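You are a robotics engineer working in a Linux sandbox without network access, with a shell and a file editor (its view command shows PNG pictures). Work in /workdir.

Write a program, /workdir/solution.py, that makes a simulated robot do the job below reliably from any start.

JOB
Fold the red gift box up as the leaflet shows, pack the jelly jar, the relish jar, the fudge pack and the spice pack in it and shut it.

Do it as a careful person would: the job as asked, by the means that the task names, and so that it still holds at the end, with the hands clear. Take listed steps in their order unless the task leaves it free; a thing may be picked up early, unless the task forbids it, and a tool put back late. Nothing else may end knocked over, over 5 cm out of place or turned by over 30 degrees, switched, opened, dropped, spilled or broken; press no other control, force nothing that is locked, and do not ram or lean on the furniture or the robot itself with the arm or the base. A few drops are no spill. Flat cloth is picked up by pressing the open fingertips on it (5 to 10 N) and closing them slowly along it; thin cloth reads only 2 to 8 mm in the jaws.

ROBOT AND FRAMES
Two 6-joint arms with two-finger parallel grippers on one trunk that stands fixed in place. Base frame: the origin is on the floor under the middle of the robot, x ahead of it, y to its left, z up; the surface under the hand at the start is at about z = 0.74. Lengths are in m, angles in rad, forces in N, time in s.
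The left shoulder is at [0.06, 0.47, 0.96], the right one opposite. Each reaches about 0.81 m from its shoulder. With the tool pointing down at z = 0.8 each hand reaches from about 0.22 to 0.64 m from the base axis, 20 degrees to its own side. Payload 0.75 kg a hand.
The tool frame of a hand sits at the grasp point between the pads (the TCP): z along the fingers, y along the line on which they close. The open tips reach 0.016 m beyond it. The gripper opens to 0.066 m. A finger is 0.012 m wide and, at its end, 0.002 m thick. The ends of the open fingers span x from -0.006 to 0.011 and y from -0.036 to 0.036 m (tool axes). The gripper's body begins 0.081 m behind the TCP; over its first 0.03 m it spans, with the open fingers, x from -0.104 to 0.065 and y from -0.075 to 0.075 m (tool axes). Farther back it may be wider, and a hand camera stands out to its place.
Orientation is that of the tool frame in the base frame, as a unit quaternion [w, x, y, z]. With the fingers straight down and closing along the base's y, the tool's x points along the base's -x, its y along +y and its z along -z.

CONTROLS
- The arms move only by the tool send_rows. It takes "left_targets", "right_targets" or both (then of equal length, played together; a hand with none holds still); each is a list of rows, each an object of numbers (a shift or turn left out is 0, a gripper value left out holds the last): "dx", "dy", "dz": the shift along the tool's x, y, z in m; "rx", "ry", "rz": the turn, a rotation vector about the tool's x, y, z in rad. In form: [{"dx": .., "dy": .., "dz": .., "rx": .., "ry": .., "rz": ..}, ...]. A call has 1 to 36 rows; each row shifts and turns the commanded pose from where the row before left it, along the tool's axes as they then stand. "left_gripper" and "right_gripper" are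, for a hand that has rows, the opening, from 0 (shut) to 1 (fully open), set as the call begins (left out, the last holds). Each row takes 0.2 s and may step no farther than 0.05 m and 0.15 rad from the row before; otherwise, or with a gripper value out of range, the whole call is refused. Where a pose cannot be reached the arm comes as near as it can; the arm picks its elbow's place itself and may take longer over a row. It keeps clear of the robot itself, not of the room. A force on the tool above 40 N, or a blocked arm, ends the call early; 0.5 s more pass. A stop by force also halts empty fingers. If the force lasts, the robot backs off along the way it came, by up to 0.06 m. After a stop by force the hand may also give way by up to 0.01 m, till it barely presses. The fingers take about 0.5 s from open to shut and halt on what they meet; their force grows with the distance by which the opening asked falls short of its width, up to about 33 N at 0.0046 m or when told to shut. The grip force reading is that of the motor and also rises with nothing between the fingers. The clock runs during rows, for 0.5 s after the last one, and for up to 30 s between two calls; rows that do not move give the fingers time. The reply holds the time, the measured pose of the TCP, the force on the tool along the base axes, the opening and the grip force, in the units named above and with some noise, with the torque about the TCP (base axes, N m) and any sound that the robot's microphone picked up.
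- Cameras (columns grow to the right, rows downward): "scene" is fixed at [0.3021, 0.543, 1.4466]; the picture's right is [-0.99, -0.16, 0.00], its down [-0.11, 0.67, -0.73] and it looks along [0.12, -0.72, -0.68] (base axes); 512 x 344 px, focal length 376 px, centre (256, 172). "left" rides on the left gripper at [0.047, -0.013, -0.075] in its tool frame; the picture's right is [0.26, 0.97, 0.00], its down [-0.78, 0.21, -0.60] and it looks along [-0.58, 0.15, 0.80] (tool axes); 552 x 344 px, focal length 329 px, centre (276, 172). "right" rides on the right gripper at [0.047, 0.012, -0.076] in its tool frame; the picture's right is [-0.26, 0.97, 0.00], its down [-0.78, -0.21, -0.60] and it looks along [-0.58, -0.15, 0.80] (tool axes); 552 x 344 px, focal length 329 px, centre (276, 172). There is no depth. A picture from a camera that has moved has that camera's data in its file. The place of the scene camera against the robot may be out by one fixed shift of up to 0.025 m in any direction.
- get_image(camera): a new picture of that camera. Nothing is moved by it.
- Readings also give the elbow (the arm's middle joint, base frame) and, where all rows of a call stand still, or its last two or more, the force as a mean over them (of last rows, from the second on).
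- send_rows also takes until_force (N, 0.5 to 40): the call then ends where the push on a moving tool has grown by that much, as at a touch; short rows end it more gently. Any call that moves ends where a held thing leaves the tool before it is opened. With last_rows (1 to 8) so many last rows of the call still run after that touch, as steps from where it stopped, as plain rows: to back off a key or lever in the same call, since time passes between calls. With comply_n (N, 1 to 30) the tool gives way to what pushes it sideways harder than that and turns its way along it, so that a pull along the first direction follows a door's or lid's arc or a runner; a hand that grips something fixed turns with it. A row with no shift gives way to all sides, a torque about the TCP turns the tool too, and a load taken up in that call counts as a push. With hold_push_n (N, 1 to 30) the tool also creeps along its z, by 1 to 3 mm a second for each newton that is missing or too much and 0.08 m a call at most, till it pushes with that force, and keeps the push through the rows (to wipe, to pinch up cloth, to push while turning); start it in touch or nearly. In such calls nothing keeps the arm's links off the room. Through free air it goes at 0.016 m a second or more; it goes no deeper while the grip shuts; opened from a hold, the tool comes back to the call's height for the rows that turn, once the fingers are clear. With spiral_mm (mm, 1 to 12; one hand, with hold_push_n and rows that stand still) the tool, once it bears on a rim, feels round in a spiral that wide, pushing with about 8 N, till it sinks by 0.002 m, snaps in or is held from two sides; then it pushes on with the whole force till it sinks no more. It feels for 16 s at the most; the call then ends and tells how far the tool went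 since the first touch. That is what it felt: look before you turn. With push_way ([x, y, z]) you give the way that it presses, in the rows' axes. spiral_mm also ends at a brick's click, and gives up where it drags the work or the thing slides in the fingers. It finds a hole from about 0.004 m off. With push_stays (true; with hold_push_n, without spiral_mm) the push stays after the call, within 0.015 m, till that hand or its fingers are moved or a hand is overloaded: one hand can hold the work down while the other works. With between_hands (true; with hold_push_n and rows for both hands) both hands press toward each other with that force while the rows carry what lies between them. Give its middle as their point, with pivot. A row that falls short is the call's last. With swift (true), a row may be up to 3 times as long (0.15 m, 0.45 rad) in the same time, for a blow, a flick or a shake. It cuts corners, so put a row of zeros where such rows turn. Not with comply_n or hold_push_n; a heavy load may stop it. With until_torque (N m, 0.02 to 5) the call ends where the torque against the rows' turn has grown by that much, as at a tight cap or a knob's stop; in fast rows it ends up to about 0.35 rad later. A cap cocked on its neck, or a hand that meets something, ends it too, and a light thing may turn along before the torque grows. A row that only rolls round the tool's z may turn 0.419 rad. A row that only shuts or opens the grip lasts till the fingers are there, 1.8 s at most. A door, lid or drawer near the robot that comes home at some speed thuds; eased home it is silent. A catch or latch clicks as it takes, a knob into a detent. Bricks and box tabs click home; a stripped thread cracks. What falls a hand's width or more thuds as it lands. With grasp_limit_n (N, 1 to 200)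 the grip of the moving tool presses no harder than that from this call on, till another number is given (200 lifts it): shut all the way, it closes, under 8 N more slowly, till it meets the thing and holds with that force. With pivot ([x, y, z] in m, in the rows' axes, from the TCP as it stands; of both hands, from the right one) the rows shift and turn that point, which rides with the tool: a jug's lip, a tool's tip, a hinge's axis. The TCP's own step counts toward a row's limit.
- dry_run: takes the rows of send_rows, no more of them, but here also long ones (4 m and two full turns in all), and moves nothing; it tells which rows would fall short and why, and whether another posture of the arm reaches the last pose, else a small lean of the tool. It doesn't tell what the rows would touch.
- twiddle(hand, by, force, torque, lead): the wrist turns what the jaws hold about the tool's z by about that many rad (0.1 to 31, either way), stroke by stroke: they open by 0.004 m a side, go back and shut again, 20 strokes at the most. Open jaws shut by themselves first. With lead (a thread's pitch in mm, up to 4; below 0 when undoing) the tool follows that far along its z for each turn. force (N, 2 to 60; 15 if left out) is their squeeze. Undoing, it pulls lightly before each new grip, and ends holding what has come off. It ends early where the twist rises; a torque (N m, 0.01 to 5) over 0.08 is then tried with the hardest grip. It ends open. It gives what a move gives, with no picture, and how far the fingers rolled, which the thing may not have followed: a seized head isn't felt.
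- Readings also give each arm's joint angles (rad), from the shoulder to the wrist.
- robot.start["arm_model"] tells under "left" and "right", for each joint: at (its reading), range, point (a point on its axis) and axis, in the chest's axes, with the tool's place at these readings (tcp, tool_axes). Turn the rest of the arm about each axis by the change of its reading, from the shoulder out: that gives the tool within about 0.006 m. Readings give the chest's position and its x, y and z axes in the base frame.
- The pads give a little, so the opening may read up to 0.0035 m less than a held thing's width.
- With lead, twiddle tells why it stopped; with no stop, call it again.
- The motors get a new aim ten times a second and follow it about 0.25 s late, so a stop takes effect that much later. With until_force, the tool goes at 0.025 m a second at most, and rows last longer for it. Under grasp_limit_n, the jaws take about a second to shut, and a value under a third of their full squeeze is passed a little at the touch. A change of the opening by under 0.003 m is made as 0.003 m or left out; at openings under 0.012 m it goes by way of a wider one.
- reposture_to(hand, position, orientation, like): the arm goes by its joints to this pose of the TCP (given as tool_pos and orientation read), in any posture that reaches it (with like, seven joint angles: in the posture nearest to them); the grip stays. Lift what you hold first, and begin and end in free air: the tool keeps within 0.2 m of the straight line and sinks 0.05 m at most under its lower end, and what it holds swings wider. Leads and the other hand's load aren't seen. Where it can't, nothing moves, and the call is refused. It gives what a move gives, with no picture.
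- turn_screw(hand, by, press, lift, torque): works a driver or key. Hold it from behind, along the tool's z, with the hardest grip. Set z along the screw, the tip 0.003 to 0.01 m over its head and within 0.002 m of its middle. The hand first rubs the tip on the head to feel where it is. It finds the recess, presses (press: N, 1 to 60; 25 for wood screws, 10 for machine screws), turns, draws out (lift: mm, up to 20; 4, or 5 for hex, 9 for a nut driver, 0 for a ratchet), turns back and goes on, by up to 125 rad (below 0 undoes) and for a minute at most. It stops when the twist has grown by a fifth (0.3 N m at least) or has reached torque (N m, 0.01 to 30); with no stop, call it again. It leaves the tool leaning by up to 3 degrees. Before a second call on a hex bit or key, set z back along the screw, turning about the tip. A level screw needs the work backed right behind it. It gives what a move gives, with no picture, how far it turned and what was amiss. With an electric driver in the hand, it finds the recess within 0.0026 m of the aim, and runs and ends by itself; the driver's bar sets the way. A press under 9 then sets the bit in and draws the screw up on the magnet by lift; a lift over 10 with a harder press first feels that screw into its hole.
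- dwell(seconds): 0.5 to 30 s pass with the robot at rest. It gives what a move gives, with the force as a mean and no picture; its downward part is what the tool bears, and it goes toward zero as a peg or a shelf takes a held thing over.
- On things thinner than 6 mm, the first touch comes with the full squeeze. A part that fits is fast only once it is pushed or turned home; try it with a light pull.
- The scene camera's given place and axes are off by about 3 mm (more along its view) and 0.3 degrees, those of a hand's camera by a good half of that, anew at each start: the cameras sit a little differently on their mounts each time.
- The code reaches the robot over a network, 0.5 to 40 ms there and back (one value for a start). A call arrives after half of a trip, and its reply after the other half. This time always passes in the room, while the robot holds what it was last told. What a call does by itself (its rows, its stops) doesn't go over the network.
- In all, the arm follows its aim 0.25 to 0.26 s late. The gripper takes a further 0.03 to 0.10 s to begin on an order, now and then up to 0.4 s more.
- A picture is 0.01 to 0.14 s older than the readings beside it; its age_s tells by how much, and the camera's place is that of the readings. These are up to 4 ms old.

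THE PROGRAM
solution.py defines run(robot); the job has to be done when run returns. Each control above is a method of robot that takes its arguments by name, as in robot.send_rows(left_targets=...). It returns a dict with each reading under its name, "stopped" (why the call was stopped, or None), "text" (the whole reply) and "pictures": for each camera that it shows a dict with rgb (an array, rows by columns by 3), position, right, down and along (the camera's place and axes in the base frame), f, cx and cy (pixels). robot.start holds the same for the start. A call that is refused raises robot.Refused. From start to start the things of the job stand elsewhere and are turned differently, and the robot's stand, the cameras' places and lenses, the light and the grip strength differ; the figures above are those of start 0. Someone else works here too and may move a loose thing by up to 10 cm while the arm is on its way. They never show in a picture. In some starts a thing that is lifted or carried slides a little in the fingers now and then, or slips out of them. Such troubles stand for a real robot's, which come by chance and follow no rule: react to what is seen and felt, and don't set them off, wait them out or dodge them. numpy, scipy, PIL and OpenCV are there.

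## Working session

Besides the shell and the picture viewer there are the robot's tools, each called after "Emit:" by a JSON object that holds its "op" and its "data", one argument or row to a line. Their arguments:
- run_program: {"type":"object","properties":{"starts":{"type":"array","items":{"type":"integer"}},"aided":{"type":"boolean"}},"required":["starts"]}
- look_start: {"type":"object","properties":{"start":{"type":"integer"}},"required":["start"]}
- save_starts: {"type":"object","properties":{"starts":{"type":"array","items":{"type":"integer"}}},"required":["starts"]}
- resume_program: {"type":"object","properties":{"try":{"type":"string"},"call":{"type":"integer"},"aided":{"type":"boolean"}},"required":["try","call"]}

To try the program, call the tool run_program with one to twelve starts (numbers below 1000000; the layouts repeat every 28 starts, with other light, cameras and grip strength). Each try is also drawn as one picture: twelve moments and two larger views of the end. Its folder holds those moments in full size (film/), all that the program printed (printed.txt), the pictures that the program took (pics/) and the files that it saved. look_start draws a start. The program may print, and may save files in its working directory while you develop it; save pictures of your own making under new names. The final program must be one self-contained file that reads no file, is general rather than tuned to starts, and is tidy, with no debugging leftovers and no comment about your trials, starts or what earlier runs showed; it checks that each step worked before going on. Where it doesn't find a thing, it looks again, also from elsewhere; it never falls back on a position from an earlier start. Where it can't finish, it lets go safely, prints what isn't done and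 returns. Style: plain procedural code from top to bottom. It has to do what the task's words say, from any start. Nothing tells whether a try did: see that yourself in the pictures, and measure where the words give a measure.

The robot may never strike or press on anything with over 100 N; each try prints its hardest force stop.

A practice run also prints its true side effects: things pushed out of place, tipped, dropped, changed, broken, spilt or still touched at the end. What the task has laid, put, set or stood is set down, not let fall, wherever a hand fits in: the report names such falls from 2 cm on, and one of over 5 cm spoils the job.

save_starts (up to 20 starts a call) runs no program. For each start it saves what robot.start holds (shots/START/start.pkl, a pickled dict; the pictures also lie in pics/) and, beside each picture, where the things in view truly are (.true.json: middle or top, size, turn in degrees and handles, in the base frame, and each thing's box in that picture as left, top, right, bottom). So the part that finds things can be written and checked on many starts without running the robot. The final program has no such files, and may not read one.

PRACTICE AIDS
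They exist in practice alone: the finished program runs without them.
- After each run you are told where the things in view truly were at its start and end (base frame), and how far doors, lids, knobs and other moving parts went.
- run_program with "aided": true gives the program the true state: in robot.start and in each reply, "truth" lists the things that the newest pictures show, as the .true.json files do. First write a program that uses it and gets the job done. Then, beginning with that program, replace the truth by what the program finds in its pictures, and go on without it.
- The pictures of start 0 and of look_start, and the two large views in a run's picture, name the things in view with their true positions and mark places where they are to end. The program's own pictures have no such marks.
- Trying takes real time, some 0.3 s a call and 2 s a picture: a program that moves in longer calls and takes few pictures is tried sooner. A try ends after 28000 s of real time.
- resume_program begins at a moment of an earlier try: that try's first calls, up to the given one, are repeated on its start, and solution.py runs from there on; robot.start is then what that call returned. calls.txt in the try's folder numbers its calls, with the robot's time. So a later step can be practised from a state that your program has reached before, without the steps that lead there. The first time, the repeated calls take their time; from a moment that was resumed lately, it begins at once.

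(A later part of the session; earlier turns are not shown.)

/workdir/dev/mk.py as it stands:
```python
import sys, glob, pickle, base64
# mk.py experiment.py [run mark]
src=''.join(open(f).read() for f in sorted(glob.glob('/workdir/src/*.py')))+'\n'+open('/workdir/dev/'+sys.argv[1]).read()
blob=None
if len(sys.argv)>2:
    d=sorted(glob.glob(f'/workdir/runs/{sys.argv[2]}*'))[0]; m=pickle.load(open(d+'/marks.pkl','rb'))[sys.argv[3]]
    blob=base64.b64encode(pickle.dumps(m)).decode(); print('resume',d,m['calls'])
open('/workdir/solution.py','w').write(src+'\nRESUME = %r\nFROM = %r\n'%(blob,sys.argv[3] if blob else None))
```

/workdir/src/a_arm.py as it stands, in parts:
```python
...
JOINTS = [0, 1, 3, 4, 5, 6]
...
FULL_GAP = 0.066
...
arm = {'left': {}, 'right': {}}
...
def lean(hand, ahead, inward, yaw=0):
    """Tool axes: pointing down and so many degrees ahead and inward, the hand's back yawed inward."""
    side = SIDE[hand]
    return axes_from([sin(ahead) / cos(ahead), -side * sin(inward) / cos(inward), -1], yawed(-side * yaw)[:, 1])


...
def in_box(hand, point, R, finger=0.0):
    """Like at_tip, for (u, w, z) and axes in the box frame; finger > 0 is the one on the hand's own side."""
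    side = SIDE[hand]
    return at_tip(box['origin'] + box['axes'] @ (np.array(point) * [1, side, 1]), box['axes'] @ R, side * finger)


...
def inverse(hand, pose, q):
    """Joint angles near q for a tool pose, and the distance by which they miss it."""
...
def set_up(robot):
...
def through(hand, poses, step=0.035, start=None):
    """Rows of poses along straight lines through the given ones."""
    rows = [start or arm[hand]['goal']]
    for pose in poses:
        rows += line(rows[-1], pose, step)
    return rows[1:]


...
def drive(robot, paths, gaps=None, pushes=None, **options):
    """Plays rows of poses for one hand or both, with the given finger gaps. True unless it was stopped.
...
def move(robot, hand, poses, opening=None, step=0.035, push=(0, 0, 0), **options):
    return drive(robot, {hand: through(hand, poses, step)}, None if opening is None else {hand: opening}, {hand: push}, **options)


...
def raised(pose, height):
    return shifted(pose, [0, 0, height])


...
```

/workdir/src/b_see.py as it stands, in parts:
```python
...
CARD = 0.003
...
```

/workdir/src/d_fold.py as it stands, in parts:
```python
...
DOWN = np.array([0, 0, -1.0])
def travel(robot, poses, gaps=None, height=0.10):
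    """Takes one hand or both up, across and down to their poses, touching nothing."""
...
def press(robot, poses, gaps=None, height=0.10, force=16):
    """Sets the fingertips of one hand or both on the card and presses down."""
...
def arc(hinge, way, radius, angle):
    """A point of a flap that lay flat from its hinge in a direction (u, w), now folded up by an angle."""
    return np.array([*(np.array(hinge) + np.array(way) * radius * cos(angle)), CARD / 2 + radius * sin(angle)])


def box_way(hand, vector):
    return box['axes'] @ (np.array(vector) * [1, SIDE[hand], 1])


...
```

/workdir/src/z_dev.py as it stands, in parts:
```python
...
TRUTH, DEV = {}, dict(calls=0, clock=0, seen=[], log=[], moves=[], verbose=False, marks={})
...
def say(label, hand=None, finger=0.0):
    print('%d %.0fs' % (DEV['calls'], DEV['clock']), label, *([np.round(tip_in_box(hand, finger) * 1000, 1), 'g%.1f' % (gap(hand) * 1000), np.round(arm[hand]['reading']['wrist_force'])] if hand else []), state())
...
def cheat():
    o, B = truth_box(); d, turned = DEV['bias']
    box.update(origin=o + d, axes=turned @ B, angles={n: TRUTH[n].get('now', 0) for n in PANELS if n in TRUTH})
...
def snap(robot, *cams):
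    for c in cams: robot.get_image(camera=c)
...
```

```bash
cd /workdir; cat src/b_see.py; cat dev/mock.py; cat /tmp/t.py; cat dev/mont.py
```

```text
# ---------------------------------------------------------------- the box's shape

CARD = 0.003


def mirrored(points, along, across):
    return [(along * u, across * v) for u, v in points]


def both_sides(half):
    return half + mirrored(half, 1, -1)[::-1]


def blank_panels():
    """name: (parent, a point of the hinge, the way the flat panel runs from it, outline), in mm on the flat blank."""
    panels = {
        'floor': (None, (0, 0), (1, 0), both_sides([(-64, 98.3), (64, 98.3)])),
        'front': ('floor', (-64, 0), (-1, 0), both_sides([(-120, 3), (-123, 8), (-129, 10), (-129, 95), (-64, 95)])),
        'back': ('floor', (64, 0), (1, 0), both_sides([(64, 95), (129, 95)])),
        'lid': ('back', (129, 0), (1, 0), both_sides([(129, 87), (253.6, 87)])),
        'tuck': ('lid', (253.6, 0), (1, 0), both_sides([(253.6, 82.5), (298, 82.5), (306, 80), (312, 74), (314.5, 65)])),
    }
    ear = [(67, 95), (67, 151), (71, 154.5), (110, 154.5), (125, 129), (127.5, 95)]
    wing = [(132, 87), (135, 100), (143, 113), (155, 125), (185, 142), (227.5, 142), (246.5, 87)]
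    for hand, side in SIDE.items():
        for name, parent, hinge, along, points in (
                (' front ear', 'front', 95, -1, ear),
                (' back ear', 'back', 95, 1, ear),
                (' outer', 'floor', 98.3, 1, [(-65, 98.3), (-65, 163.2), (65, 163.2), (65, 98.3)]),
                (' top', hand + ' outer', 163.2, 1, [(-61, 163.2), (-61, 170), (61, 170), (61, 163.2)]),
                (' inner', hand + ' top', 170, 1, [(-61, 170), (-58.5, 233.5), (58.5, 233.5), (61, 170)]),
                (' wing', 'lid', 87, 1, wing)):
            panels[hand + name] = (parent, (0, side * hinge), (0, side), mirrored(points, along, side))
    return panels


def edge_samples(outline):
    """Points every 4 mm round both faces of a panel, each followed by the edge's direction."""
    samples = []
    for a, b in zip(outline, np.roll(outline, -1, 0)):
        count = max(1, int(np.linalg.norm(b - a) / 0.004))
        samples += [[*(a + (b - a) * (k + 0.5) / count), z, *unit(b - a), 0] for k in range(count) for z in (0, CARD)]
    return np.array(samples)


PANELS = blank_panels()
OUTLINES = {name: np.array(panel[3]) / 1000 for name, panel in PANELS.items()}
EDGES = {name: edge_samples(outline) for name, outline in OUTLINES.items()}


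def placements(origin, axes, angles):
    """For each panel: the turn and shift that take it from the flat blank to its place, and its hinge's point and axis."""
    placed = {'floor': (axes, origin, None, None)}
    for name, (parent, hinge, way, _) in PANELS.items():
        if parent:
            R, shift = placed[parent][:2]
            point, axis = np.array([hinge[0] / 1000, hinge[1] / 1000, CARD / 2]), np.array([way[1], -way[0], 0.0])
            fold = turn(axis * np.radians(angles.get(name, 0.0)))
            placed[name] = (R @ fold, shift + R @ (point - fold @ point), R @ point + shift, R @ axis)
    return placed


def face(name, placed, z=CARD / 2):
    return np.c_[OUTLINES[name], np.full(len(OUTLINES[name]), z)] @ placed[name][0].T + placed[name][1]


# ---------------------------------------------------------------- pictures

FINGER = np.array([[-1, 0, 16], [8.6, 0, 16], [-1, 1, 16], [8.6, 1, 16], [-17, 18, -24], [18, 18, -24], [-27, 6, -50], [23, 6, -44],
                   [-27, 26, -50], [23, 25, -44], [-30, 7, -60], [28, 7, -56], [-30, 27, -60], [28, 27, -56]]) / 1000


def project(view, points):
    local = (points - view['place']) @ view['axes']
    return local[..., :2] / np.maximum(local[..., 2:], 1e-3) * view['f'] + view['centre']


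def sample(image, pixels):
    flat = pixels.astype(np.float32).reshape(len(pixels), -1, 2)
    return cv2.remap(image, flat[..., 0], flat[..., 1], cv2.INTER_LINEAR).reshape(pixels.shape[:-1] + image.shape[2:])


def disc(size):
    return cv2.getStructuringElement(cv2.MORPH_ELLIPSE, (size, size))


def take_view(robot, camera):
    """A picture with its camera's place, how red each pixel is, and where the robot hides the view."""
    picture = robot.get_image(camera=camera)['pictures'][camera]
    rgb = cv2.GaussianBlur(picture['rgb'].astype(np.float32), (0, 0), 0.8)
    axes = Rotation.from_matrix(np.column_stack([picture['right'], picture['down'], picture['along']])).as_matrix()
    view = dict(camera=camera, rgb=rgb, place=np.array(picture['position']), axes=axes, f=picture['f'],
                centre=np.array([picture['cx'], picture['cy']]) - 0.5,
                red=(rgb[..., 0] - 2 * rgb[..., 1] + rgb[..., 2]) / (rgb.sum(2) + 30))
    hidden = cv2.dilate(cv2.morphologyEx(np.uint8(rgb[..., 0] < 45), cv2.MORPH_OPEN, disc(7)), disc(7))
    if camera in HANDS:
        p, R = read_pose(camera)
        fingers = np.zeros_like(hidden)
        for side in (1, -1):
            pixels = project(view, ((FINGER + [0, gap(camera) / 2, 0]) * [1, side, 1]) @ R.T + p)
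            cv2.fillConvexPoly(fingers, cv2.convexHull(np.int32(pixels)), 1)
        hidden |= cv2.dilate(fingers, disc(25))
        q = np.array(arm[camera]['reading']['joint angles'])
        p, R = forward(camera, q)[:2]
        view.update(q=q, on_tool=(R.T @ (view['place'] - p), R.T @ axes))
        place_camera(view)
    view['hidden'] = hidden.astype(np.float32)
    return view


def place_camera(view):
    """Sets a hand camera's true place; gives how it shifts and turns with the joint offsets and the mount."""
    state = arm[view['camera']]
    p, R, points, axes = forward(view['camera'], view['q'] + state['offsets'])
    view['place'] = p + R @ (view['on_tool'][0] + state['mount'][:3])
    view['axes'] = R @ turn(state['mount'][3:]) @ view['on_tool'][1]
    return np.hstack([np.hstack([np.cross(axes, view['place'] - points), axes]).T, np.kron(np.eye(2), R)])


def paint(mask, view, polygon, value=1):
    local, kept = (polygon - view['place']) @ view['axes'], []
    for a, b in zip(local, np.roll(local, -1, 0)):
        if a[2] > 0.01:
            kept.append(a)
        if (a[2] > 0.01) != (b[2] > 0.01):
            kept.append(a + (b - a) * (0.01 - a[2]) / (b[2] - a[2]))
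    if len(kept) > 2:
        kept = np.array(kept)
        cv2.fillPoly(mask, [np.int32(np.round(8 * (kept[:, :2] / kept[:, 2:] * view['f'] + view['centre'])))], value, shift=3)


def rim(view, placed):
    """The points of the box's edges that bound it in a view: place, pixel, outward normal and panel."""
    mask = np.zeros(view['red'].shape, np.uint8)
    for name in PANELS:
        for z in (0, CARD):
            paint(mask, view, face(name, placed, z))
    mask = cv2.morphologyEx(mask, cv2.MORPH_CLOSE, np.ones((3, 3))).astype(np.float32)
    points = np.vstack([EDGES[name][:, :3] @ placed[name][0].T + placed[name][1] for name in PANELS])
    ways = np.vstack([EDGES[name][:, 3:] @ placed[name][0].T for name in PANELS])
    panels = np.repeat(list(PANELS), [len(EDGES[name]) for name in PANELS])
    pixels = project(view, points)
    along = project(view, points + 1e-3 * ways) - pixels
    normals = along[:, ::-1] * [1, -1] / (np.linalg.norm(along, axis=1, keepdims=True) + 1e-9)
    step = sample(mask, pixels + 1.5 * normals) - sample(mask, pixels - 1.5 * normals)
    normals[step > 0] *= -1
    keep = (np.abs(step) > 0.6) & (sample(mask, pixels + 4 * normals) < 0.3) & ((points - view['place']) @ view['axes'][:, 2] > 0.03)
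    keep &= ((pixels > 3) & (pixels < np.array(mask.shape[::-1]) - 4)).all(1) & (sample(view['hidden'], pixels) < 0.1)
    return points[keep], pixels[keep], normals[keep], panels[keep]


def seek_edges(view, pixels, normals, reach):
    """How far along each normal the red ends, and whether it does within reach."""
    steps = np.arange(-reach - 3, reach + 3.1)
    probes = pixels[:, None] + steps[None, :, None] * normals[:, None]
    red, unseen = sample(view['red'], probes), sample(1 - view['hidden'], probes) < 0.9
    fall = (red[:, :-4] + red[:, 1:-3] - red[:, 3:-1] - red[:, 4:]) / 2
    fall[unseen[:, :-4] | unseen[:, 4:]] = 0
    steps = steps[2:-2]
    best = np.argmax((fall * (1 - 0.5 * (steps / reach) ** 2))[:, 1:-1], 1) + 1
    before, peak, after = (fall[np.arange(len(pixels)), best + k] for k in (-1, 0, 1))
    fraction = np.clip(0.5 * (before - after) / np.minimum(before - 2 * peak + after, -1e-6), -1, 1)
    return steps[best] + fraction, (peak > 0.08) & (before > 0) & (after > 0)


def pixel_gradient(view, points, normals):
    """How each pixel moves along its normal as its point moves."""
    local = (points - view['place']) @ view['axes']
    gradient = np.c_[normals, -(normals * local[:, :2]).sum(1) / local[:, 2]] * view['f'] / local[:, 2:]
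    return gradient @ view['axes'].T


def robust_step(J, errors, reach, state, spread):
    """Gauss-Newton step with outliers weighted down; the state is held to zero with the given spread."""
    prior, step = np.diag(1 / np.square(spread)), np.zeros(len(state))
    for round_ in range(6):
        scale = max(reach / 6, 1) * (2 if round_ < 2 else 1)
        weights = 1 / (1 + ((errors - J @ step) / scale) ** 2) ** 2 / max(reach / 5, 1) ** 2 / 16
        step = np.linalg.solve(J.T @ (weights[:, None] * J) + prior, J.T @ (weights * errors) - prior @ state)
    return step


def rough_blank(views):
    """Place and yaw of the flat blank, from the red that the views show on the table."""
    cell = 0.005
    x, y = np.meshgrid(np.arange(-0.25, 0.85, cell), np.arange(-0.7, 0.7, cell), indexing='ij')
    table, votes = np.stack([x, y, np.full_like(x, TABLE)], -1), np.zeros(x.shape, np.float32)
    for view in views:
        red = view['red'] > 0.22
        wood = ~red & (view['rgb'][..., 0] > 1.3 * view['rgb'][..., 2])
        vote = (np.float32(red) - wood) * (1 - view['hidden'])
        votes += sample(vote, project(view, table)) * ((table - view['place']) @ view['axes'][:, 2] > 0.02)
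    best = (-np.inf,)
    for yaw in range(-48, 49, 2):
        pattern = np.zeros((141, 141), np.float32)
        for outline in OUTLINES.values():
            cv2.fillPoly(pattern, [np.int32(np.round((outline @ yawed(yaw)[:2, :2].T / cell + 70)[:, ::-1]))], 1)
        scores = cv2.matchTemplate(votes, pattern, cv2.TM_CCORR)
        i, j = np.unravel_index(scores.argmax(), scores.shape)
        if scores[i, j] > best[0]:
            best = (scores[i, j], table[i + 70, j + 70], yawed(yaw))
    return best[1:]


def fit_arms(views, reaches):
    """Fits the flat blank's place, both arms' joint offsets and the cameras' mounts to the views.
    Gives, for each view, the share of the blank's rim that lies where it should."""
    spread = np.array([0.05, 0.05, 0.2] + 2 * ([0.012, 0.008, 0.012, 0.04, 0.04, 0.04] + [0.0012] * 3 + [0.003] * 3))
    columns = {'left': slice(3, 15), 'right': slice(15, 27)}
    for reach in reaches:
        placed, rows, errors, shares = placements(box['origin'], box['axes'], {}), [], [], []
        for view in views:
            motion = place_camera(view)
            points, pixels, normals, _ = rim(view, placed)
            if len(points) < 10:
                continue
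            error, found = seek_edges(view, pixels, normals, reach)
            gradient, J = pixel_gradient(view, points, normals), np.zeros((len(points), 27))
            J[:, :3] = np.c_[gradient[:, :2], np.cross(points - box['origin'], gradient)[:, 2]]
            J[:, columns[view['camera']]] = -np.c_[gradient, np.cross(points - view['place'], gradient)] @ motion
            rows.append(J[found])
            errors.append(error[found])
            shares.append(np.mean(found & (np.abs(error) < 2)))
        if not rows:
            return [0]
        state = np.concatenate([np.zeros(3)] + [np.r_[arm[hand]['offsets'][JOINTS], arm[hand]['mount']] for hand in HANDS])
        step = robust_step(np.vstack(rows), np.concatenate(errors), reach, state, spread)
        box.update(origin=box['origin'] + [*step[:2], 0], axes=turn([0, 0, step[2]]) @ box['axes'])
        for hand in HANDS:
            arm[hand]['offsets'][JOINTS] += step[columns[hand]][:6]
            arm[hand]['mount'] += step[columns[hand]][6:]
    return shares


SURVEY = [(0.33, 0.19, 1.00, -20, 0, 10), (0.27, 0.26, 0.96, -25, 30, 10), (0.41, 0.20, 0.91, 10, 35, -10),
          (0.36, 0.12, 0.88, 30, 15, 10), (0.47, 0.13, 0.90, 15, 0, 135), (0.29, 0.22, 0.94, 25, -10, 130)]


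def survey(robot):
    """Finds the blank and, with it as a target, where the hands truly are. Gives the views."""
    views = []
    for x, w, z, *angles in SURVEY:
        poses = {hand: (np.array([x, SIDE[hand] * w, z]), lean(hand, *angles)) for hand in HANDS}
        drive(robot, {hand: swing(hand, poses[hand]) + [poses[hand]] for hand in HANDS}, dict.fromkeys(HANDS, FULL_GAP))
        views += [take_view(robot, hand) for hand in HANDS]
    box['origin'], box['axes'] = rough_blank(views[:4])
    fit_arms(views[:4], (40, 40, 25, 12))
    shares = fit_arms(views, (40, 25, 12, 8, 5, 4, 3))
    for hand in HANDS:
        anchor(hand)
        arm[hand]['goal'] = true_pose(hand)
    return views, shares

"""Offline dry run of solution.py: checks reach, joint steps and clearances (hands, table, platform, box at box['angles'])."""
import sys, json, pickle, numpy as np
G={}; exec(open('/workdir/solution.py').read(),G); globals().update({k:v for k,v in G.items() if not k.startswith('__')})
frame=axes_from
exec(open('/workdir/dev/geo.py').read())
def parts(h,pose=None,g=None,q=None):
    out=hand_parts(h,*(pose or arm[h]['goal']),gap(h) if g is None else g)
    pts=forward(h,arm[h]['q'] if q is None else q)[2]; out['fore']=cyl(pts[2],pts[4],0.035); out['upper']=cyl(pts[1],pts[2],0.045); return out
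def panels(angles=None):
    pl=placements(box['origin'],box['axes'],box['angles'] if angles is None else angles)
    return {n:np.vstack([face(n,pl,0),face(n,pl,CARD)]) for n in PANELS}
def show(scenes,eyes=((-.25,-.45,.45),(0.0,0,.75),(.05,.6,.25))):
    rows=[np.hstack([draw(s,box['origin']+e,box['origin']+[0.03,0,.06],size=(480,340),f=620) for e in eyes]) for s in scenes]
    Image.fromarray(np.vstack(rows)).save('/workdir/v/a.png')
def scene(angles=None): return [(panels(angles),(220,60,50)),(parts('left'),(90,130,200)),(parts('right'),(90,180,110)),({'p':PLAT},(150,150,150))]
M=dict(time=0,last=None,scenes=[])
def warn(*a):
    key=str([x for x in a if isinstance(x,str)])
    if key!=M['last']: print('   ?',*a)
    M['last']=key; M['n']=M.get('n',0)+1
    if M['n']>60: sys.exit()
def fake_drive(robot,paths,gaps=None,pushes=None,**o):
    n=max(len(p) for p in paths.values()); M['time']+=0.2*n+0.5
    for h in gaps or {}: arm[h]['reading']['finger_gap']=gaps[h]
    worst={}
    for i in range(n):
        for h,ps in paths.items():
            pose=ps[min(i,len(ps)-1)]; q,miss=inverse(h,pose,arm[h]['q'])
            if miss>0.001: warn('unreachable',h,pose[0],round(miss,4),q)
            if np.abs(q-arm[h]['q']).max()>0.4: warn('jump',h,q,arm[h]['q'])
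            if abs(q[5])<0.25: worst[(h,'q5','')]=min(worst.get((h,'q5',''),(99,)),(round(abs(q[5])*100),i))
            arm[h].update(q=q,goal=pose); arm[h]['reading'].update({'joint angles':q,'tool_pos':forward(h,q)[0],'wrist_force':[0,0,20]})
        P={h:parts(h) for h in HANDS}; found=[('hands',)+c for c in clear(P['left'],P['right'],0.015)]
        for h in paths:
            found+=[(h,)+c for c in clear(P[h],{'plat':PLAT},0.012)]
            found+=[(h,k,'table',round((v[:,2].min()-TABLE)*1000)) for k,v in P[h].items() if k[:2] not in('f+','f-') and v[:,2].min()<TABLE+0.008]
            found+=[(h,)+c for c in clear({k:v for k,v in P[h].items() if k[:2] not in('f+','f-')},panels(M['angles'](i/max(n-1,1)) if M.get('angles') else None),0.008)]
        for f in found: worst[f[:3]]=min(worst.get(f[:3],(99,)),(f[3],i))
    M['angles']=None
    if worst: print('   ? %d rows'%n,'; '.join('%s %s/%s %d@%d'%(*k,*v) for k,v in worst.items()))
    return True
class Fake:
    def __init__(s): s.start=pickle.load(open('/workdir/shots/0/start.pkl','rb'))
    def dwell(s,seconds): M['time']+=seconds; return {}
    def get_image(s,camera): return {}
robot=Fake(); set_up(robot); G['drive']=drive=fake_drive; G['cheat']=lambda:None; G['anchor']=lambda h:None; G['moving']=lambda f:M.update(angles=f); G['say']=lambda l,*a:print('%.0fs'%M['time'],l); G['mark']=G['say']
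box.update(origin=np.array([0.28,0,TABLE]),axes=np.eye(3))
exec(open('/workdir/dev/mock.py').read())
G['fold'](robot)
import sys, glob, pickle, numpy as np
from PIL import Image, ImageDraw
# usage: mont.py run [cols] [scale] [from] [to]
d=sorted(glob.glob(f'/workdir/runs/{sys.argv[1]}*'))[-1]
cols=int(sys.argv[2]) if len(sys.argv)>2 else 3
sc=float(sys.argv[3]) if len(sys.argv)>3 else 1
fs=[f for f in sorted(glob.glob(d+'/pics/*.png')) if not f.split('/')[-1].startswith('000')]
if len(sys.argv)>4: fs=eval('fs['+sys.argv[4]+']') if ':' in sys.argv[4] else [fs[int(i)] for i in sys.argv[4].split(',')]
W,H=int(552*sc),int(344*sc)
out=Image.new('RGB',(W*cols,H*((len(fs)+cols-1)//cols)))
for i,f in enumerate(fs):
    im=Image.open(f).convert('RGB')
    if 'scene' not in f: im=im.rotate(180)
    im=Image.fromarray((255*(np.array(im)/255.)**0.7).astype(np.uint8))
    im=im.resize((int(im.width*sc),H),Image.LANCZOS); ImageDraw.Draw(im).text((3,3),f.split('/')[-1],fill=(255,255,0))
    out.paste(im,(W*(i%cols),H*(i//cols)))
out.save('/workdir/v/a.png'); print(d,len(fs))
```

View /workdir/start0/pics/000_scene.png

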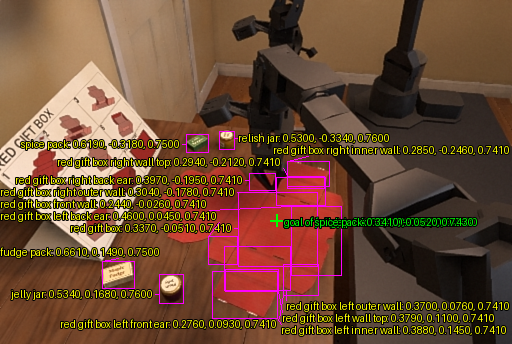

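```bash
cd /workdir; cat runs/018_start3/printed.txt | tail -50; ls runs/018_start3 runs/018_start3/pics; ls v | head -50
```

```text
cal [0.98 0.97 0.97 0.95 0.99 0.91 0.88 0.87 0.85 0.79 0.92 0.95] bias [-1.2 -1.9  0. ] -0.14 cpu 0.8
    [-8.  1. -1. 28. 11. 73.] [ 0.1  0.9 -0.3 -1.  -1.  -0.7]
    [-2. -3.  2.  9.  7. 14.] [ 1.   0.7  0.1 -0.9  0.1 -0.1]
19 14s == survey  | 305 -45 741 y-6 t0
22 22s     dragged [ 67.2 152.5   3. ] g0.0 [  8. -10.   4.]  | 287 -7 741 y1 t0
22 22s     dragged [97.4 43.6  3. ] g0.0 [ -3. -14.  20.]  | 287 -7 741 y1 t0
23 24s == dragged  | 286 -5 742 y1 t0
26 32s   hover [ 91.5 159.   14.4] g65.5 [ 0. -0.  4.]  | 286 -5 742 y1 t0
27 33s   down [ 88.2 164.3  -0.2] g65.9 [-1.  0. 12.]  | 286 -5 742 y1 t0
28 35s   butt [ 87.  155.2  -0.2] g66.1 [-8. 19. 11.]  | 286 -5 742 y1 t0
30 38s   up [90.6 81.2 59.1] g65.2 [-6.  7.  9.] lbe=104 | 287 -4 742 y0 t0
33 46s   before [ 99.5 145.9  57.2] g33.7 [-9.  4.  3.] lbe=50 | 287 -4 742 y0 t0
35 48s   at ear [108.5 105.   25.6] g15.7 [-7.  4. 12.] lbe=58 | 287 -4 742 y0 t0
36 50s   pinched [112.1 111.3  19.5] g2.0 [-2.  4.  5.] lbe=48 | 289 -3 742 y-1 t0
38 54s   fold 30 [ 92.3 111.2  36.4] g2.0 [11. -6. -6.] back=27 lbe=43 | 284 -6 742 y0 t0
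39 56s   fold 60 [ 86.6 113.3  44.4] g2.0 [ 8. -5. -6.] back=57 lbe=29 | 293 -6 742 y-1 t0
40 58s   fold 90 [100.7 114.8  47.3] g2.0 [-7.  2.  7.] back=86 lbe=13 | 313 -1 742 y-7 t0
41 61s   fold 120 [128.5 114.4  42.7] g2.0 [-5.  5.  0.] back=117 lbe=-8 | 351 -1 742 y-9 t0
42 62s   fold 140 [119.8 113.9  39.3] g2.0 [ 8. -3. -7.] back=136 lbe=-23 | 356 -4 742 y-6 t1
44 93s   held [ 39.6 113.9  41.3] g2.0 [ 3. -1. -2.] back=135 lbe=-23 | 356 -4 743 y-6 t1
45 96s   return [ 66.8 117.9  46.4] g1.8 [ 3.  1. -6.] back=89 lbe=6 lo=2 lt=2 | 374 -11 755 y1 t6
45 96s == upright back=89 lbe=6 lo=2 lt=2 | 374 -11 755 y1 t6
46 98s   let go [ 57.6 166.2  77.5] g39.8 [  9.  -3. -10.] back=77 lbe=6 | 374 -11 741 y1 t0
47 98s == back back=77 lbe=6 | 374 -11 741 y1 t0
50 108s     dragged [ 25.3 194.    3.7] g65.5 [-13.   3.  19.] back=77? lbe=6 | 399 -2 742 y1 t0
50 108s     dragged [ 25.1 175.1   4.4] g65.7 [-13.  -9.  21.] back=77? lbe=6 | 399 -2 742 y1 t0
51 110s == work back=77? lbe=6 | 401 -1 742 y1 t0
54 123s   hover [-134.5   37.8   11.9] g66.1 [0. 0. 4.] back=75 lbe=6 | 401 -1 741 y1 t0
55 124s   down [-137.7   36.7   -0.9] g66.1 [-2. -4. 12.] back=75 lbe=6 | 401 -1 741 y1 t0
56 126s   butt [-127.3   37.2   -0.4] g66.1 [-15. -11.   7.] back=75 lbe=6 | 401 -1 741 y1 t0
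58 129s   up [-89.5  36.3  54.2] g66.1 [ -8. -12.   1.] back=75 lbe=6 | 402 -2 741 y1 t0
62 139s   over [-25.2  13.5  34.3] g66.1 [-4. -8.  4.] back=75 lbe=6 | 400 1 742 y1 t0
66 172s   let go [-52.1  33.9 110. ] g66.1 [ 3.  5. -7.] back=75 lbe=6 | 400 1 742 y1 t0
67 172s == front back=75 lbe=6 | 400 1 742 y1 t0
runs/018_start3:
calls.txt
film
film.png
log.pkl
marks.pkl
moves.pkl
pics
printed.txt
solution.py

runs/018_start3/pics:
000_left.json
000_left.png
000_right.json
000_right.png
000_scene.json
000_scene.png
002_left.json
002_left.png
003_right.json
003_right.png
005_left.json
005_left.png
006_right.json
006_right.png
009_left.json
009_left.png
010_right.json
010_right.png
012_left.json
012_left.png
013_right.json
013_right.png
016_left.json
016_left.png
017_right.json
017_right.png
019_left.json
019_left.png
020_right.json
020_right.png
021_scene.json
021_scene.png
036_left.json
036_left.png
040_left.json
040_left.png
052_scene.json
052_scene.png
058_scene.json
058_scene.png
072_right.json
072_right.png
079_scene.json
079_scene.png
080_left.json
080_left.png
084_scene.json
084_scene.png
a.png
cal.pkl
m0.png
m1.png
```

```bash
cd /workdir; cat > dev/e11.py <<'EOF'
def experiment(robot):
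    hand, other = 'right', 'left'
    snap(robot, 'scene'); cheat()
    press(robot, {other: in_box(other, (-0.015, 0.025, CARD), lean(other, 3, 30, 175))}, {other: 0}, height=0.13, force=22)
    weight = arm[other]['push']
    hinge, way, length, finger = (-0.064, 0.035), (-1, 0), 0.065, 0.033
    for force, R in ((10, lean(hand, 8, 8, -90)), (18, lean(hand, 8, 8, -90)), (18, lean(hand, 2, 2, -90))):
        snap(robot, hand); cheat()
        def tip(radius, a):
            return in_box(hand, arc(hinge, way, radius, a) - [0, 0, CARD / 2], R, finger)
        def inward(a):
            return box_way(hand, arc(hinge, way, 0, a) - arc(hinge, way, 1, a))
        travel(robot, {hand: raised(tip(length + 0.007, 0), 0.012)}, {hand: FULL_GAP}, 0.07)
        move(robot, hand, [tip(length + 0.007, 0)] * 2, step=0.004, push=DOWN * 4)
        say('  down', hand, finger)
        drive(robot, {hand: through(hand, [tip(length, 0)] * 3, 0.003), other: [arm[other]['goal']]}, None,
              {hand: DOWN * 3 + force * inward(0), other: weight - 0.6 * force * inward(0)})
        snap(robot, hand)
        say('  butt %d' % force, hand, finger)
        for a in (2, 5, 9, 15, 25):
            drive(robot, {hand: [tip(length, a)] * 2}, None, {hand: force * inward(a)})
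            snap(robot, hand)
            say('   a=%d' % a, hand, finger)
            if a >= 5 and TRUTH['front']['now'] < 1: break
        if TRUTH['front']['now'] > 15: break
        drive(robot, {hand: through(hand, [tip(length + 0.02, 25)] * 2), other: [arm[other]['goal']]}, None, {other: weight})
EOF
python3 dev/mk.py e11.py 018_start3 work; python3 -c "
import pickle,numpy as np
s=pickle.load(open('shots/0/start.pkl','rb')); print(np.round(s['arm_model']['left']['range'],2).tolist()); print(np.round(s['arm_model']['right']['range'],2).tolist())"
```

```text
resume /workdir/runs/018_start3 51
[[-3.05, 3.05], [-1.82, 1.22], [0.0, 0.0], [0.03, 3.11], [-3.05, 3.05], [-1.83, 2.2], [-3.05, 3.05]]
[[-3.05, 3.05], [-1.82, 1.22], [0.0, 0.0], [0.03, 3.11], [-3.05, 3.05], [-1.83, 2.2], [-3.05, 3.05]]
```

Emit:
{"op": "resume_program", "data": {
  "try": "018_start3",
  "call": 51,
  "aided": true
}}

```text
start 3: the program ran to its end; ended at 150 s after 45 calls; force stops 1, the hardest at 40 N; side effects: none; picture: runs/019_start3/film.png
truly, at the start (base frame, m): red gift box middle [0.305, -0.045, 0.741], turned -96.0 degrees; jelly jar middle [0.422, 0.243, 0.76], turned 3.0 degrees; red gift box inside top [0.309, -0.046, 0.743], turned -96.0 degrees; relish jar middle [0.455, -0.271, 0.76], turned 12.0 degrees; fudge pack middle [0.574, 0.194, 0.75], turned 5.0 degrees; spice pack middle [0.546, -0.253, 0.75], turned -39.0 degrees; red gift box right outer wall middle [0.291, -0.176, 0.741], turned to 0.0 degrees (shut 90.0, open 0.0); red gift box right back ear middle [0.386, -0.179, 0.741], turned to 0.0 degrees (shut 90.0, open 0.0); red gift box right wall top middle [0.287, -0.211, 0.741], turned to 0.0 degrees (shut 90.0, open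 0.0); red gift box back wall middle [0.401, -0.056, 0.741], turned to -0.0 degrees (shut 90.0, open 0.0); red gift box right inner wall middle [0.283, -0.246, 0.741], turned to 0.0 degrees (shut 90.0, open 0.0); red gift box left wall top middle [0.323, 0.121, 0.741], turned to 0.0 degrees (shut 90.0, open 0.0); red gift box left inner wall middle [0.327, 0.156, 0.741], turned to 0.0 degrees (shut 90.0, open 0.0); red gift box left outer wall middle [0.319, 0.085, 0.741], turned to 0.0 degrees (shut 90.0, open 0.0); red gift box right front ear middle [0.197, -0.158, 0.741], turned to -0.0 degrees (shut 90.0, open 0.0); red gift box front wall middle [0.209, -0.035, 0.741], turned to 0.0 degrees (shut 90.0, open 0.0)
truly, at the end (base frame, m): red gift box middle [0.425, 0.002, 0.742], turned -83.0 degrees; jelly jar middle [0.468, 0.239, 0.762], turned -151.0 degrees; red gift box inside top [0.429, 0.002, 0.743], turned -83.0 degrees; relish jar middle [0.455, -0.271, 0.76], turned 12.0 degrees; fudge pack middle [0.574, 0.194, 0.75], turned 5.0 degrees; spice pack middle [0.546, -0.253, 0.75], turned -39.0 degrees; red gift box front wall middle [0.329, -0.01, 0.742], turned to -0.1 degrees (shut 90.0, open 0.0); red gift box left outer wall middle [0.409, 0.132, 0.742], turned to 0.0 degrees (shut 90.0, open 0.0); red gift box back wall middle [0.498, 0.011, 0.773], turned to 72.9 degrees (shut 90.0, open 0.0); red gift box left back ear middle [0.48, 0.133, 0.772], turned to 5.5 degrees (shut 90.0, open 0.0); red gift box right front ear middle [0.345, -0.133, 0.742], turned to 0.5 degrees (shut 90.0, open 0.0); red gift box left wall top middle [0.404, 0.167, 0.742], turned to -0.1 degrees (shut 90.0, open 0.0); red gift box left front ear middle [0.315, 0.113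, 0.742], turned to 1.0 degrees (shut 90.0, open 0.0); red gift box lid middle [0.525, 0.014, 0.863], turned to 0.0 degrees (shut 90.0, open 0.0); red gift box left lid wing middle [0.512, 0.125, 0.864], turned to 0.2 degrees (shut 90.0, open 0.0); red gift box left inner wall middle [0.4, 0.202, 0.742], turned to 0.1 degrees (shut 90.0, open 0.0)
truly, parts that move: red gift box right outer wall turns from 90 (shut) to 0 (open) degrees: 0 at the start, 0 to 0.9 on the way, 0 at the end; red gift box right back ear turns from 90 (shut) to 0 (open) degrees: 0 at the start, -1.3 to 1.2 on the way, -1.2 at the end; red gift box right wall top turns from 90 (shut) to 0 (open) degrees: 0 at the start, -0.3 to 0 on the way, -0.1 at the end; red gift box back wall turns from 90 (shut) to 0 (open) degrees: -0 at the start, -0.3 to 136 on the way, 72.9 at the end; red gift box right inner wall turns from 90 (shut) to 0 (open) degrees: 0 at the start, -0.1 to 0.3 on the way, 0.1 at the end; red gift box left wall top turns from 90 (shut) to 0 (open) degrees: 0 at the start, -0.3 to 2.4 on the way, -0.1 at the end; red gift box left inner wall turns from 90 (shut) to 0 (open) degrees: 0 at the start, 0 to 1.1 on the way, 0.1 at the end; red gift box left outer wall turns from 90 (shut) to 0 (open) degrees: 0 at the start, -0.7 to 2.3 on the way, 0 at the end
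57 125s   down [-138.3   39.4   -0.8] g66.1 [-3. -6. 13.] back=75 lbe=6 | 401 -1 741 y1 t0
59 126s   butt 10 [-127.4   38.7   -0.6] g66.1 [-17. -14.   9.] back=75 lbe=6 | 401 -1 741 y1 t0
61 127s    a=2 [-127.6   38.8    0.3] g66.1 [-13.  -5.  -5.] back=75 lbe=6 | 401 -1 741 y1 t0
63 128s    a=5 [-127.4   38.9    1. ] g66.1 [-10.  -2.  -7.] front=2 back=75 lbe=6 | 401 -1 741 y1 t0
65 129s    a=9 [-127.6   38.9    3.7] g66.1 [-4.  8. -9.] front=4 back=75 lbe=6 | 401 -1 741 y1 t0
67 130s    a=15 [-126.9   38.7    8.1] g66.1 [ -5.   7. -10.] front=8 back=75 lbe=6 | 401 -1 741 y1 t0
69 131s    a=25 [-125.7   38.8   15.6] g66.1 [ -5.   6. -10.] front=15 back=75 lbe=6 | 401 -1 741 y1 t0
73 135s   down [-137.6   37.1   -1. ] g66.1 [-1. -1. 14.] back=75 lbe=6 | 401 -1 741 y1 t0
75 136s   butt 18 [-124.2   40.1   -0.2] g66.1 [-23. -13.   8.] back=75 lbe=6 | 403 0 741 y3 t0
77 137s    a=2 [-123.8   40.3    0.4] g66.1 [-17.  -3.  -7.] back=75 lbe=6 | 404 0 741 y3 t0
79 138s    a=5 [-123.1   41.1    0.9] g66.1 [-16.  -0.  -6.] back=75 lbe=6 | 404 0 741 y3 t0
81 139s    a=9 [-122.6   42.1    2.1] g66.1 [-11.   7.  -8.] front=2 back=75 lbe=6 | 405 0 741 y3 t0
   ! call 82 ['stopped in row 2 (left hand): the force on the tool passed its limit at 40 N (the readings are from after the stop); the commanded pose is now the measured one']
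83 140s    a=15 [-121.1   38.3   11.3] g66.1 [-2.  3.  4.] back=75 lbe=6 | 403 2 741 y3 t0
85 141s    a=25 [-75.3  69.3  13.4] g66.1 [-3. -4. -2.] back=75 lbe=6 | 403 2 741 y3 t0
89 146s   down [-138.4   37.8   -0.5] g65.9 [-3. -6.  8.] back=75 lbe=6 | 403 2 741 y3 t0
91 147s   butt 18 [-74.4  62.8   4. ] g66.1 [-7. -8.  4.] back=73 lbe=6 | 425 2 742 y7 t0
93 148s    a=2 [-74.2  62.    5. ] g66.1 [ 2.  4. -7.] back=73 lbe=6 | 425 2 742 y7 t0
95 149s    a=5 [-74.2  62.3   6.3] g66.1 [ 6.  7. -6.] back=73 lbe=6 | 425 2 742 y7 t0
```

```bash
cd /workdir; cat > /tmp/m.py <<'EOF'
import sys,pickle,glob,numpy as np
np.set_printoptions(precision=1,suppress=True,linewidth=220)
G={}; exec(''.join(open(f).read() for f in sorted(glob.glob('/workdir/src/[ab]*.py'))),G); globals().update({k:v for k,v in G.items() if not k.startswith('__')})
class Fake:
    def __init__(s): s.start=pickle.load(open('/workdir/shots/%s/start.pkl'%sys.argv[1].split('start')[1],'rb'))
set_up(Fake())
d=glob.glob('/workdir/runs/'+sys.argv[1])[0]; h=sys.argv[2]
for m in pickle.load(open(d+'/moves.pkl','rb')):
    if not int(sys.argv[3])<=m['n']<=int(sys.argv[4]): continue
    r=m['r']; q=np.array(r[h+'_joint angles']); qc=inverse(h,m['cmd'][h],q)[0]; qg=inverse(h,m['goal'][h],q)[0]-m['off'][h]
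    print(m['n'],'cmd-read',(m['cmd'][h][0]-r[h+'_tool_pos'])*1000,'qc-q',((qc-q)*1000)[JOINTS].round(),'qg-q',((qg-q)*1000)[JOINTS].round(),'way',m['way'][h][JOINTS],'F',np.array(r[h+'_wrist_force']))
EOF
python3 /tmp/m.py 019_start3 right 55 70;python3 /tmp/m.py 019_start3 left 52 60; python3 /tmp/m.py 018_start3 right 54 58
```

```text
56 cmd-read [-3.8 -0.8 -7.3] qc-q [ 3. 16. -3. 12.  1. -5.] qg-q [ 0.  4. -9. 15.  4. -9.] way [ 1.  1.  1. -1. -1.  1.] F [0.9 1.4 4.9]
57 cmd-read [-2.  -0.7 -9.4] qc-q [  3.  20.   0.  -5. -12.   9.] qg-q [  0.   2.  -6.  -4. -10.   5.] way [ 1.   1.   0.5 -0.4 -1.   1. ] F [-2.6 -5.7 13.1]
58 cmd-read [ 28.6 -11.6  -2.8] qc-q [-58.  14. -13. -23. -14.  22.] qg-q [ 5.  1. -3. -2. -5. 24.] way [-1.  1. -1. -1. -1. -1.] F [-17.2 -14.1   8.6]
60 cmd-read [31.8 -6.7 13. ] qc-q [-58. -19.  -9. -22. -16.  19.] qg-q [  5.  -4.   3.  -1. -11.  21.] way [-1.  -1.  -1.  -0.9  0.7 -1. ] F [-13.   -5.4  -4.7]
62 cmd-read [30.6 -7.8 13.3] qc-q [-58. -22.  -5. -19. -14.  11.] qg-q [  5. -12.   5.  -0. -10.  13.] way [-0.9 -0.7 -0.8 -0.2  1.  -1. ] F [-9.9 -2.3 -7.3]
64 cmd-read [30.3 -8.2 13.6] qc-q [-59. -24.  -4. -15. -11.   5.] qg-q [  4. -16.   6.   1.  -7.   7.] way [-0.8 -0.6 -0.8  0.8  1.  -1. ] F [-4.   7.8 -8.7]
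66 cmd-read [29.3 -9.3 13.4] qc-q [-59. -24.  -4. -12.  -6.  -1.] qg-q [  1. -20.   4.   4.  -3.   1.] way [-0.6 -0.4 -0.6  1.   1.  -1. ] F [-4.6  7.4 -9.8]
68 cmd-read [ 28.  -10.1  11.9] qc-q [-57. -20.  -7.  -9.   2. -12.] qg-q [ -2. -23.  -3.   6.   5.  -9.] way [ 0.2 -0.1 -0.4  1.   1.  -1. ] F [-4.6  5.9 -9.8]
70 cmd-read [ 0.1 -1.5  6. ] qc-q [ -3. -19.  12.   5.  -1.  -7.] qg-q [-6. -7.  6.  2. -4. -9.] way [ 1.  -1.   1.   1.   1.   0.7] F [ 5.8 10.9 -6.2]
53 cmd-read [ 0.  -1.7 -2.6] qc-q [ 3.  7. -5.  5. -7.  5.] qg-q [-0. -4. -2.  2. -4.  8.] way [ 1.   1.  -0.5  1.  -1.  -1. ] F [-7.5  8.6  6.2]
54 cmd-read [-17.6  17.6 -34.3] qc-q [  4.  48.  27. -28.  14.   9.] qg-q [ 2. -2. -1. -9.  3.  9.] way [ 1.   1.   1.  -1.   1.  -0.4] F [-1.   0.9 21.3]
56 cmd-read [-17.6  17.6 -34.3] qc-q [  4.  48.  27. -28.  12.   9.] qg-q [ 2. -2. -1. -9.  1.  9.] way [ 1.   1.   1.  -1.   1.  -0.4] F [-0.2  1.9 21.2]
57 cmd-read [-17.7  17.6 -34.3] qc-q [  4.  48.  27. -27.  12.   9.] qg-q [ 2. -2. -1. -8.  1.  9.] way [ 1.   1.   1.  -1.   1.  -0.4] F [ 0.7  1.3 22.4]
58 cmd-read [-38.8   8.4 -37. ] qc-q [ 43.  51.  33. -20.  22.   7.] qg-q [ 2. -2. -1. -8.  1.  7.] way [ 1.   1.   1.   0.6  1.  -0.4] F [ 9.6 -2.6 21.4]
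60 cmd-read [-38.8   8.4 -37. ] qc-q [ 43.  51.  33. -21.  24.   9.] qg-q [ 2. -2. -1. -9.  3.  9.] way [ 1.   1.   1.   0.6  1.  -0.4] F [10.  -2.7 22. ]
54 cmd-read [-4.1 -0.5 -7.5] qc-q [  3.  16.  -1.  17.  -0. -10.] qg-q [  0.   4.  -7.  20.   3. -14.] way [ 1.  1.  1. -1. -1.  1.] F [0.3 0.1 3.5]
55 cmd-read [-2.2 -3.4 -9.4] qc-q [ 2. 18.  4. -6. -5.  4.] qg-q [ 0. -0. -3. -5. -3.  0.] way [ 0.8  1.   0.6 -0.5 -1.   1. ] F [-2.3 -4.3 11.7]
56 cmd-read [ 28.6 -12.7  -3. ] qc-q [-56.  14. -14. -26.  -5.  17.] qg-q [ 7.  1. -4. -5.  4. 19.] way [-1.  1. -1. -1. -1. -1.] F [-14.8 -11.    6.9]
57 cmd-read [ 1.1 -0.4 -3.5] qc-q [-0. 11. -9. -9.  6.  3.] qg-q [  5.  -3.  -4. -11.   3.   6.] way [-1.  1. -1.  1.  1. -1.] F [ -7.6 -11.8   1.3]
```

```bash
cd /workdir; cat > dev/e11.py <<'EOF'
def experiment(robot):
    hand, other = 'right', 'left'
    snap(robot, 'scene'); cheat()
    press(robot, {other: in_box(other, (-0.015, 0.025, CARD), lean(other, 3, 30, 175))}, {other: 0}, height=0.13, force=18)
    weight = arm[other]['push']
    hinge, way, length, finger = (-0.064, 0.035), (-1, 0), 0.065, 0.033
    for force, R, angles in ((10, lean(hand, 8, 8, -90), [6.5, 13]), (10, lean(hand, 8, 8, -90), [1, 3, 6, 9, 13]), (8, lean(hand, 8, 8, -90), [1, 3, 6, 9, 13]), (10, lean(hand, 8, 8, -90), [1, 3, 6, 9, 13, 18, 24, 30])):
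        snap(robot, hand); cheat()
        def tip(radius, a):
            return in_box(hand, arc(hinge, way, radius, a) - [0, 0, CARD / 2], R, finger)
        def inward(a):
            return box_way(hand, arc(hinge, way, 0, a) - arc(hinge, way, 1, a))
        travel(robot, {hand: raised(tip(length + 0.007, 0), 0.012)}, {hand: FULL_GAP}, 0.03)
        move(robot, hand, [tip(length + 0.007, 0)] * 2, step=0.004, push=DOWN * 4)
        drive(robot, {hand: through(hand, [tip(length, 0)] * 3, 0.003), other: [arm[other]['goal']]}, None,
              {hand: DOWN * 3 + force * inward(0), other: weight - 0.6 * force * inward(0)})
        say('  butt %d' % force, hand, finger)
        drive(robot, {hand: [tip(length, a) for a in angles]}, None, {hand: [force * inward(a) for a in angles]})
        snap(robot, hand)
        say('   a=%d' % angles[-1], hand, finger)
        if angles[-1] == 30: break
        drive(robot, {hand: through(hand, [tip(length + 0.02, 13)] * 2), other: [arm[other]['goal']]}, None, {other: weight})
    for angles in ([36, 42], [48, 54], [60, 66]):
        drive(robot, {hand: [tip(length, a) for a in angles]}, None, {hand: [np.interp(a, [30, 66], [10, 6]) * inward(a) for a in angles]})
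        snap(robot, hand)
        say('   a=%d' % angles[-1], hand, finger)
EOF
python3 dev/mk.py e11.py 018_start3 work
```

```text
resume /workdir/runs/018_start3 51
```

Emit:
{"op": "resume_program", "data": {
  "try": "018_start3",
  "call": 51,
  "aided": true
}}

```text
start 3: the program ran to its end; ended at 151 s after 36 calls; force stops 0; side effects: gift box is still touched; picture: runs/020_start3/film.png
truly, at the start (base frame, m): red gift box middle [0.305, -0.045, 0.741], turned -96.0 degrees; jelly jar middle [0.422, 0.243, 0.76], turned 3.0 degrees; red gift box inside top [0.309, -0.046, 0.743], turned -96.0 degrees; relish jar middle [0.455, -0.271, 0.76], turned 12.0 degrees; fudge pack middle [0.574, 0.194, 0.75], turned 5.0 degrees; spice pack middle [0.546, -0.253, 0.75], turned -39.0 degrees; red gift box right outer wall middle [0.291, -0.176, 0.741], turned to 0.0 degrees (shut 90.0, open 0.0); red gift box right back ear middle [0.386, -0.179, 0.741], turned to 0.0 degrees (shut 90.0, open 0.0); red gift box right wall top middle [0.287, -0.211, 0.741], turned to 0.0 degrees (shut 90.0, open 0.0); red gift box back wall middle [0.401, -0.056, 0.741], turned to -0.0 degrees (shut 90.0, open 0.0); red gift box right inner wall middle [0.283, -0.246, 0.741], turned to 0.0 degrees (shut 90.0, open 0.0); red gift box left wall top middle [0.323, 0.121, 0.741], turned to 0.0 degrees (shut 90.0, open 0.0); red gift box left inner wall middle [0.327, 0.156, 0.741], turned to 0.0 degrees (shut 90.0, open 0.0); red gift box left outer wall middle [0.319, 0.085, 0.741], turned to 0.0 degrees (shut 90.0, open 0.0); red gift box right front ear middle [0.197, -0.158, 0.741], turned to -0.0 degrees (shut 90.0, open 0.0); red gift box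 front wall middle [0.209, -0.035, 0.741], turned to 0.0 degrees (shut 90.0, open 0.0)
truly, at the end (base frame, m): red gift box middle [0.404, 0.0, 0.741], turned -87.0 degrees; jelly jar middle [0.468, 0.239, 0.762], turned -151.0 degrees; red gift box inside top [0.408, 0.0, 0.743], turned -87.0 degrees; relish jar middle [0.455, -0.271, 0.76], turned 12.0 degrees; spice pack middle [0.546, -0.253, 0.75], turned -39.0 degrees; red gift box front wall middle [0.308, -0.005, 0.742], turned to 0.1 degrees (shut 90.0, open 0.0); red gift box left outer wall middle [0.397, 0.131, 0.742], turned to 0.4 degrees (shut 90.0, open 0.0); red gift box back wall middle [0.476, 0.003, 0.773], turned to 74.5 degrees (shut 90.0, open 0.0); red gift box right front ear middle [0.315, -0.128, 0.742], turned to 0.5 degrees (shut 90.0, open 0.0); red gift box left front ear middle [0.303, 0.119, 0.742], turned to 1.1 degrees (shut 90.0, open 0.0); red gift box right outer wall middle [0.41, -0.131, 0.742], turned to 0.1 degrees (shut 90.0, open 0.0); red gift box left back ear middle [0.467, 0.126, 0.772], turned to 5.7 degrees (shut 90.0, open 0.0); red gift box left wall top middle [0.396, 0.166, 0.742], turned to -0.1 degrees (shut 90.0, open 0.0); red gift box right wall top middle [0.412, -0.167, 0.742], turned to -0.1 degrees (shut 90.0, open 0.0); red gift box right back ear middle [0.483, -0.12, 0.771], turned to -1.2 degrees (shut 90.0, open 0.0); red gift box lid middle [0.502, 0.004, 0.864], turned to 0.1 degrees (shut 90.0, open 0.0)
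truly, parts that move: red gift box right outer wall turns from 90 (shut) to 0 (open) degrees: 0 at the start, 0 to 0.3 on the way, 0.1 at the end; red gift box right back ear turns from 90 (shut) to 0 (open) degrees: 0 at the start, -1.3 to 0 on the way, -1.2 at the end; red gift box right wall top turns from 90 (shut) to 0 (open) degrees: 0 at the start, -0.1 to 0 on the way, -0.1 at the end; red gift box back wall turns from 90 (shut) to 0 (open) degrees: -0 at the start, -0 to 75.2 on the way, 74.5 at the end; red gift box right inner wall turns from 90 (shut) to 0 (open) degrees: 0 at the start, 0 to 0.1 on the way, 0.1 at the end; red gift box left wall top turns from 90 (shut) to 0 (open) degrees: 0 at the start, -0.1 to 0 on the way, -0.1 at the end; red gift box left inner wall turns from 90 (shut) to 0 (open) degrees: 0 at the start, 0 to 0.1 on the way, 0.1 at the end; red gift box left outer wall turns from 90 (shut) to 0 (open) degrees: 0 at the start, 0 to 0.4 on the way, 0.4 at the end
58 126s   butt 10 [-126.7   37.6   -0.4] g66.1 [-16. -13.   7.] back=75 lbe=6 | 402 -1 741 y1 t0
60 127s    a=13 [-126.7   37.4    8. ] g66.1 [ -8.   3. -10.] front=8 back=75 lbe=6 | 402 -1 741 y1 t0
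65 132s   butt 10 [-126.4   34.5   -0.5] g66.1 [-16. -11.   6.] back=75 lbe=6 | 403 -1 741 y2 t0
67 134s    a=13 [-97.4  47.8  14.4] g66.1 [ 0.  1. -9.] back=75 lbe=6 | 403 -1 741 y2 t0
72 139s   butt 8 [-127.7   35.9   -0.4] g66.1 [-13. -10.   9.] back=75 lbe=6 | 403 -1 741 y2 t0
74 141s    a=13 [-102.9   44.9   12.4] g66.1 [ 2.  2. -8.] back=75 lbe=6 | 403 -1 741 y2 t0
79 146s   butt 10 [-126.5   39.4   -0.6] g66.1 [-17. -14.   9.] back=75 lbe=6 | 404 0 741 y3 t0
81 148s    a=30 [-94.5  51.2  28.2] g66.1 [ 0.  2. -9.] back=74 lbe=6 | 404 0 741 y3 t0
83 149s    a=42 [-94.9  48.6  36.2] g66.1 [ 1.  1. -8.] back=74 lbe=6 | 404 0 741 y3 t0
85 150s    a=54 [-94.1  45.   44.3] g66.1 [ 0.  1. -9.] back=74 lbe=6 | 404 0 741 y3 t0
87 151s    a=66 [-86.9  41.5  54.4] g66.1 [ -7. -10.   2.] back=74 lbe=6 | 404 0 741 y3 t0
```

```bash
cd /workdir; cat runs/020_start3/printed.txt
```

```text
58 126s   butt 10 [-126.7   37.6   -0.4] g66.1 [-16. -13.   7.] back=75 lbe=6 | 402 -1 741 y1 t0
60 127s    a=13 [-126.7   37.4    8. ] g66.1 [ -8.   3. -10.] front=8 back=75 lbe=6 | 402 -1 741 y1 t0
65 132s   butt 10 [-126.4   34.5   -0.5] g66.1 [-16. -11.   6.] back=75 lbe=6 | 403 -1 741 y2 t0
67 134s    a=13 [-97.4  47.8  14.4] g66.1 [ 0.  1. -9.] back=75 lbe=6 | 403 -1 741 y2 t0
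72 139s   butt 8 [-127.7   35.9   -0.4] g66.1 [-13. -10.   9.] back=75 lbe=6 | 403 -1 741 y2 t0
74 141s    a=13 [-102.9   44.9   12.4] g66.1 [ 2.  2. -8.] back=75 lbe=6 | 403 -1 741 y2 t0
79 146s   butt 10 [-126.5   39.4   -0.6] g66.1 [-17. -14.   9.] back=75 lbe=6 | 404 0 741 y3 t0
81 148s    a=30 [-94.5  51.2  28.2] g66.1 [ 0.  2. -9.] back=74 lbe=6 | 404 0 741 y3 t0
83 149s    a=42 [-94.9  48.6  36.2] g66.1 [ 1.  1. -8.] back=74 lbe=6 | 404 0 741 y3 t0
85 150s    a=54 [-94.1  45.   44.3] g66.1 [ 0.  1. -9.] back=74 lbe=6 | 404 0 741 y3 t0
87 151s    a=66 [-86.9  41.5  54.4] g66.1 [ -7. -10.   2.] back=74 lbe=6 | 404 0 741 y3 t0
```

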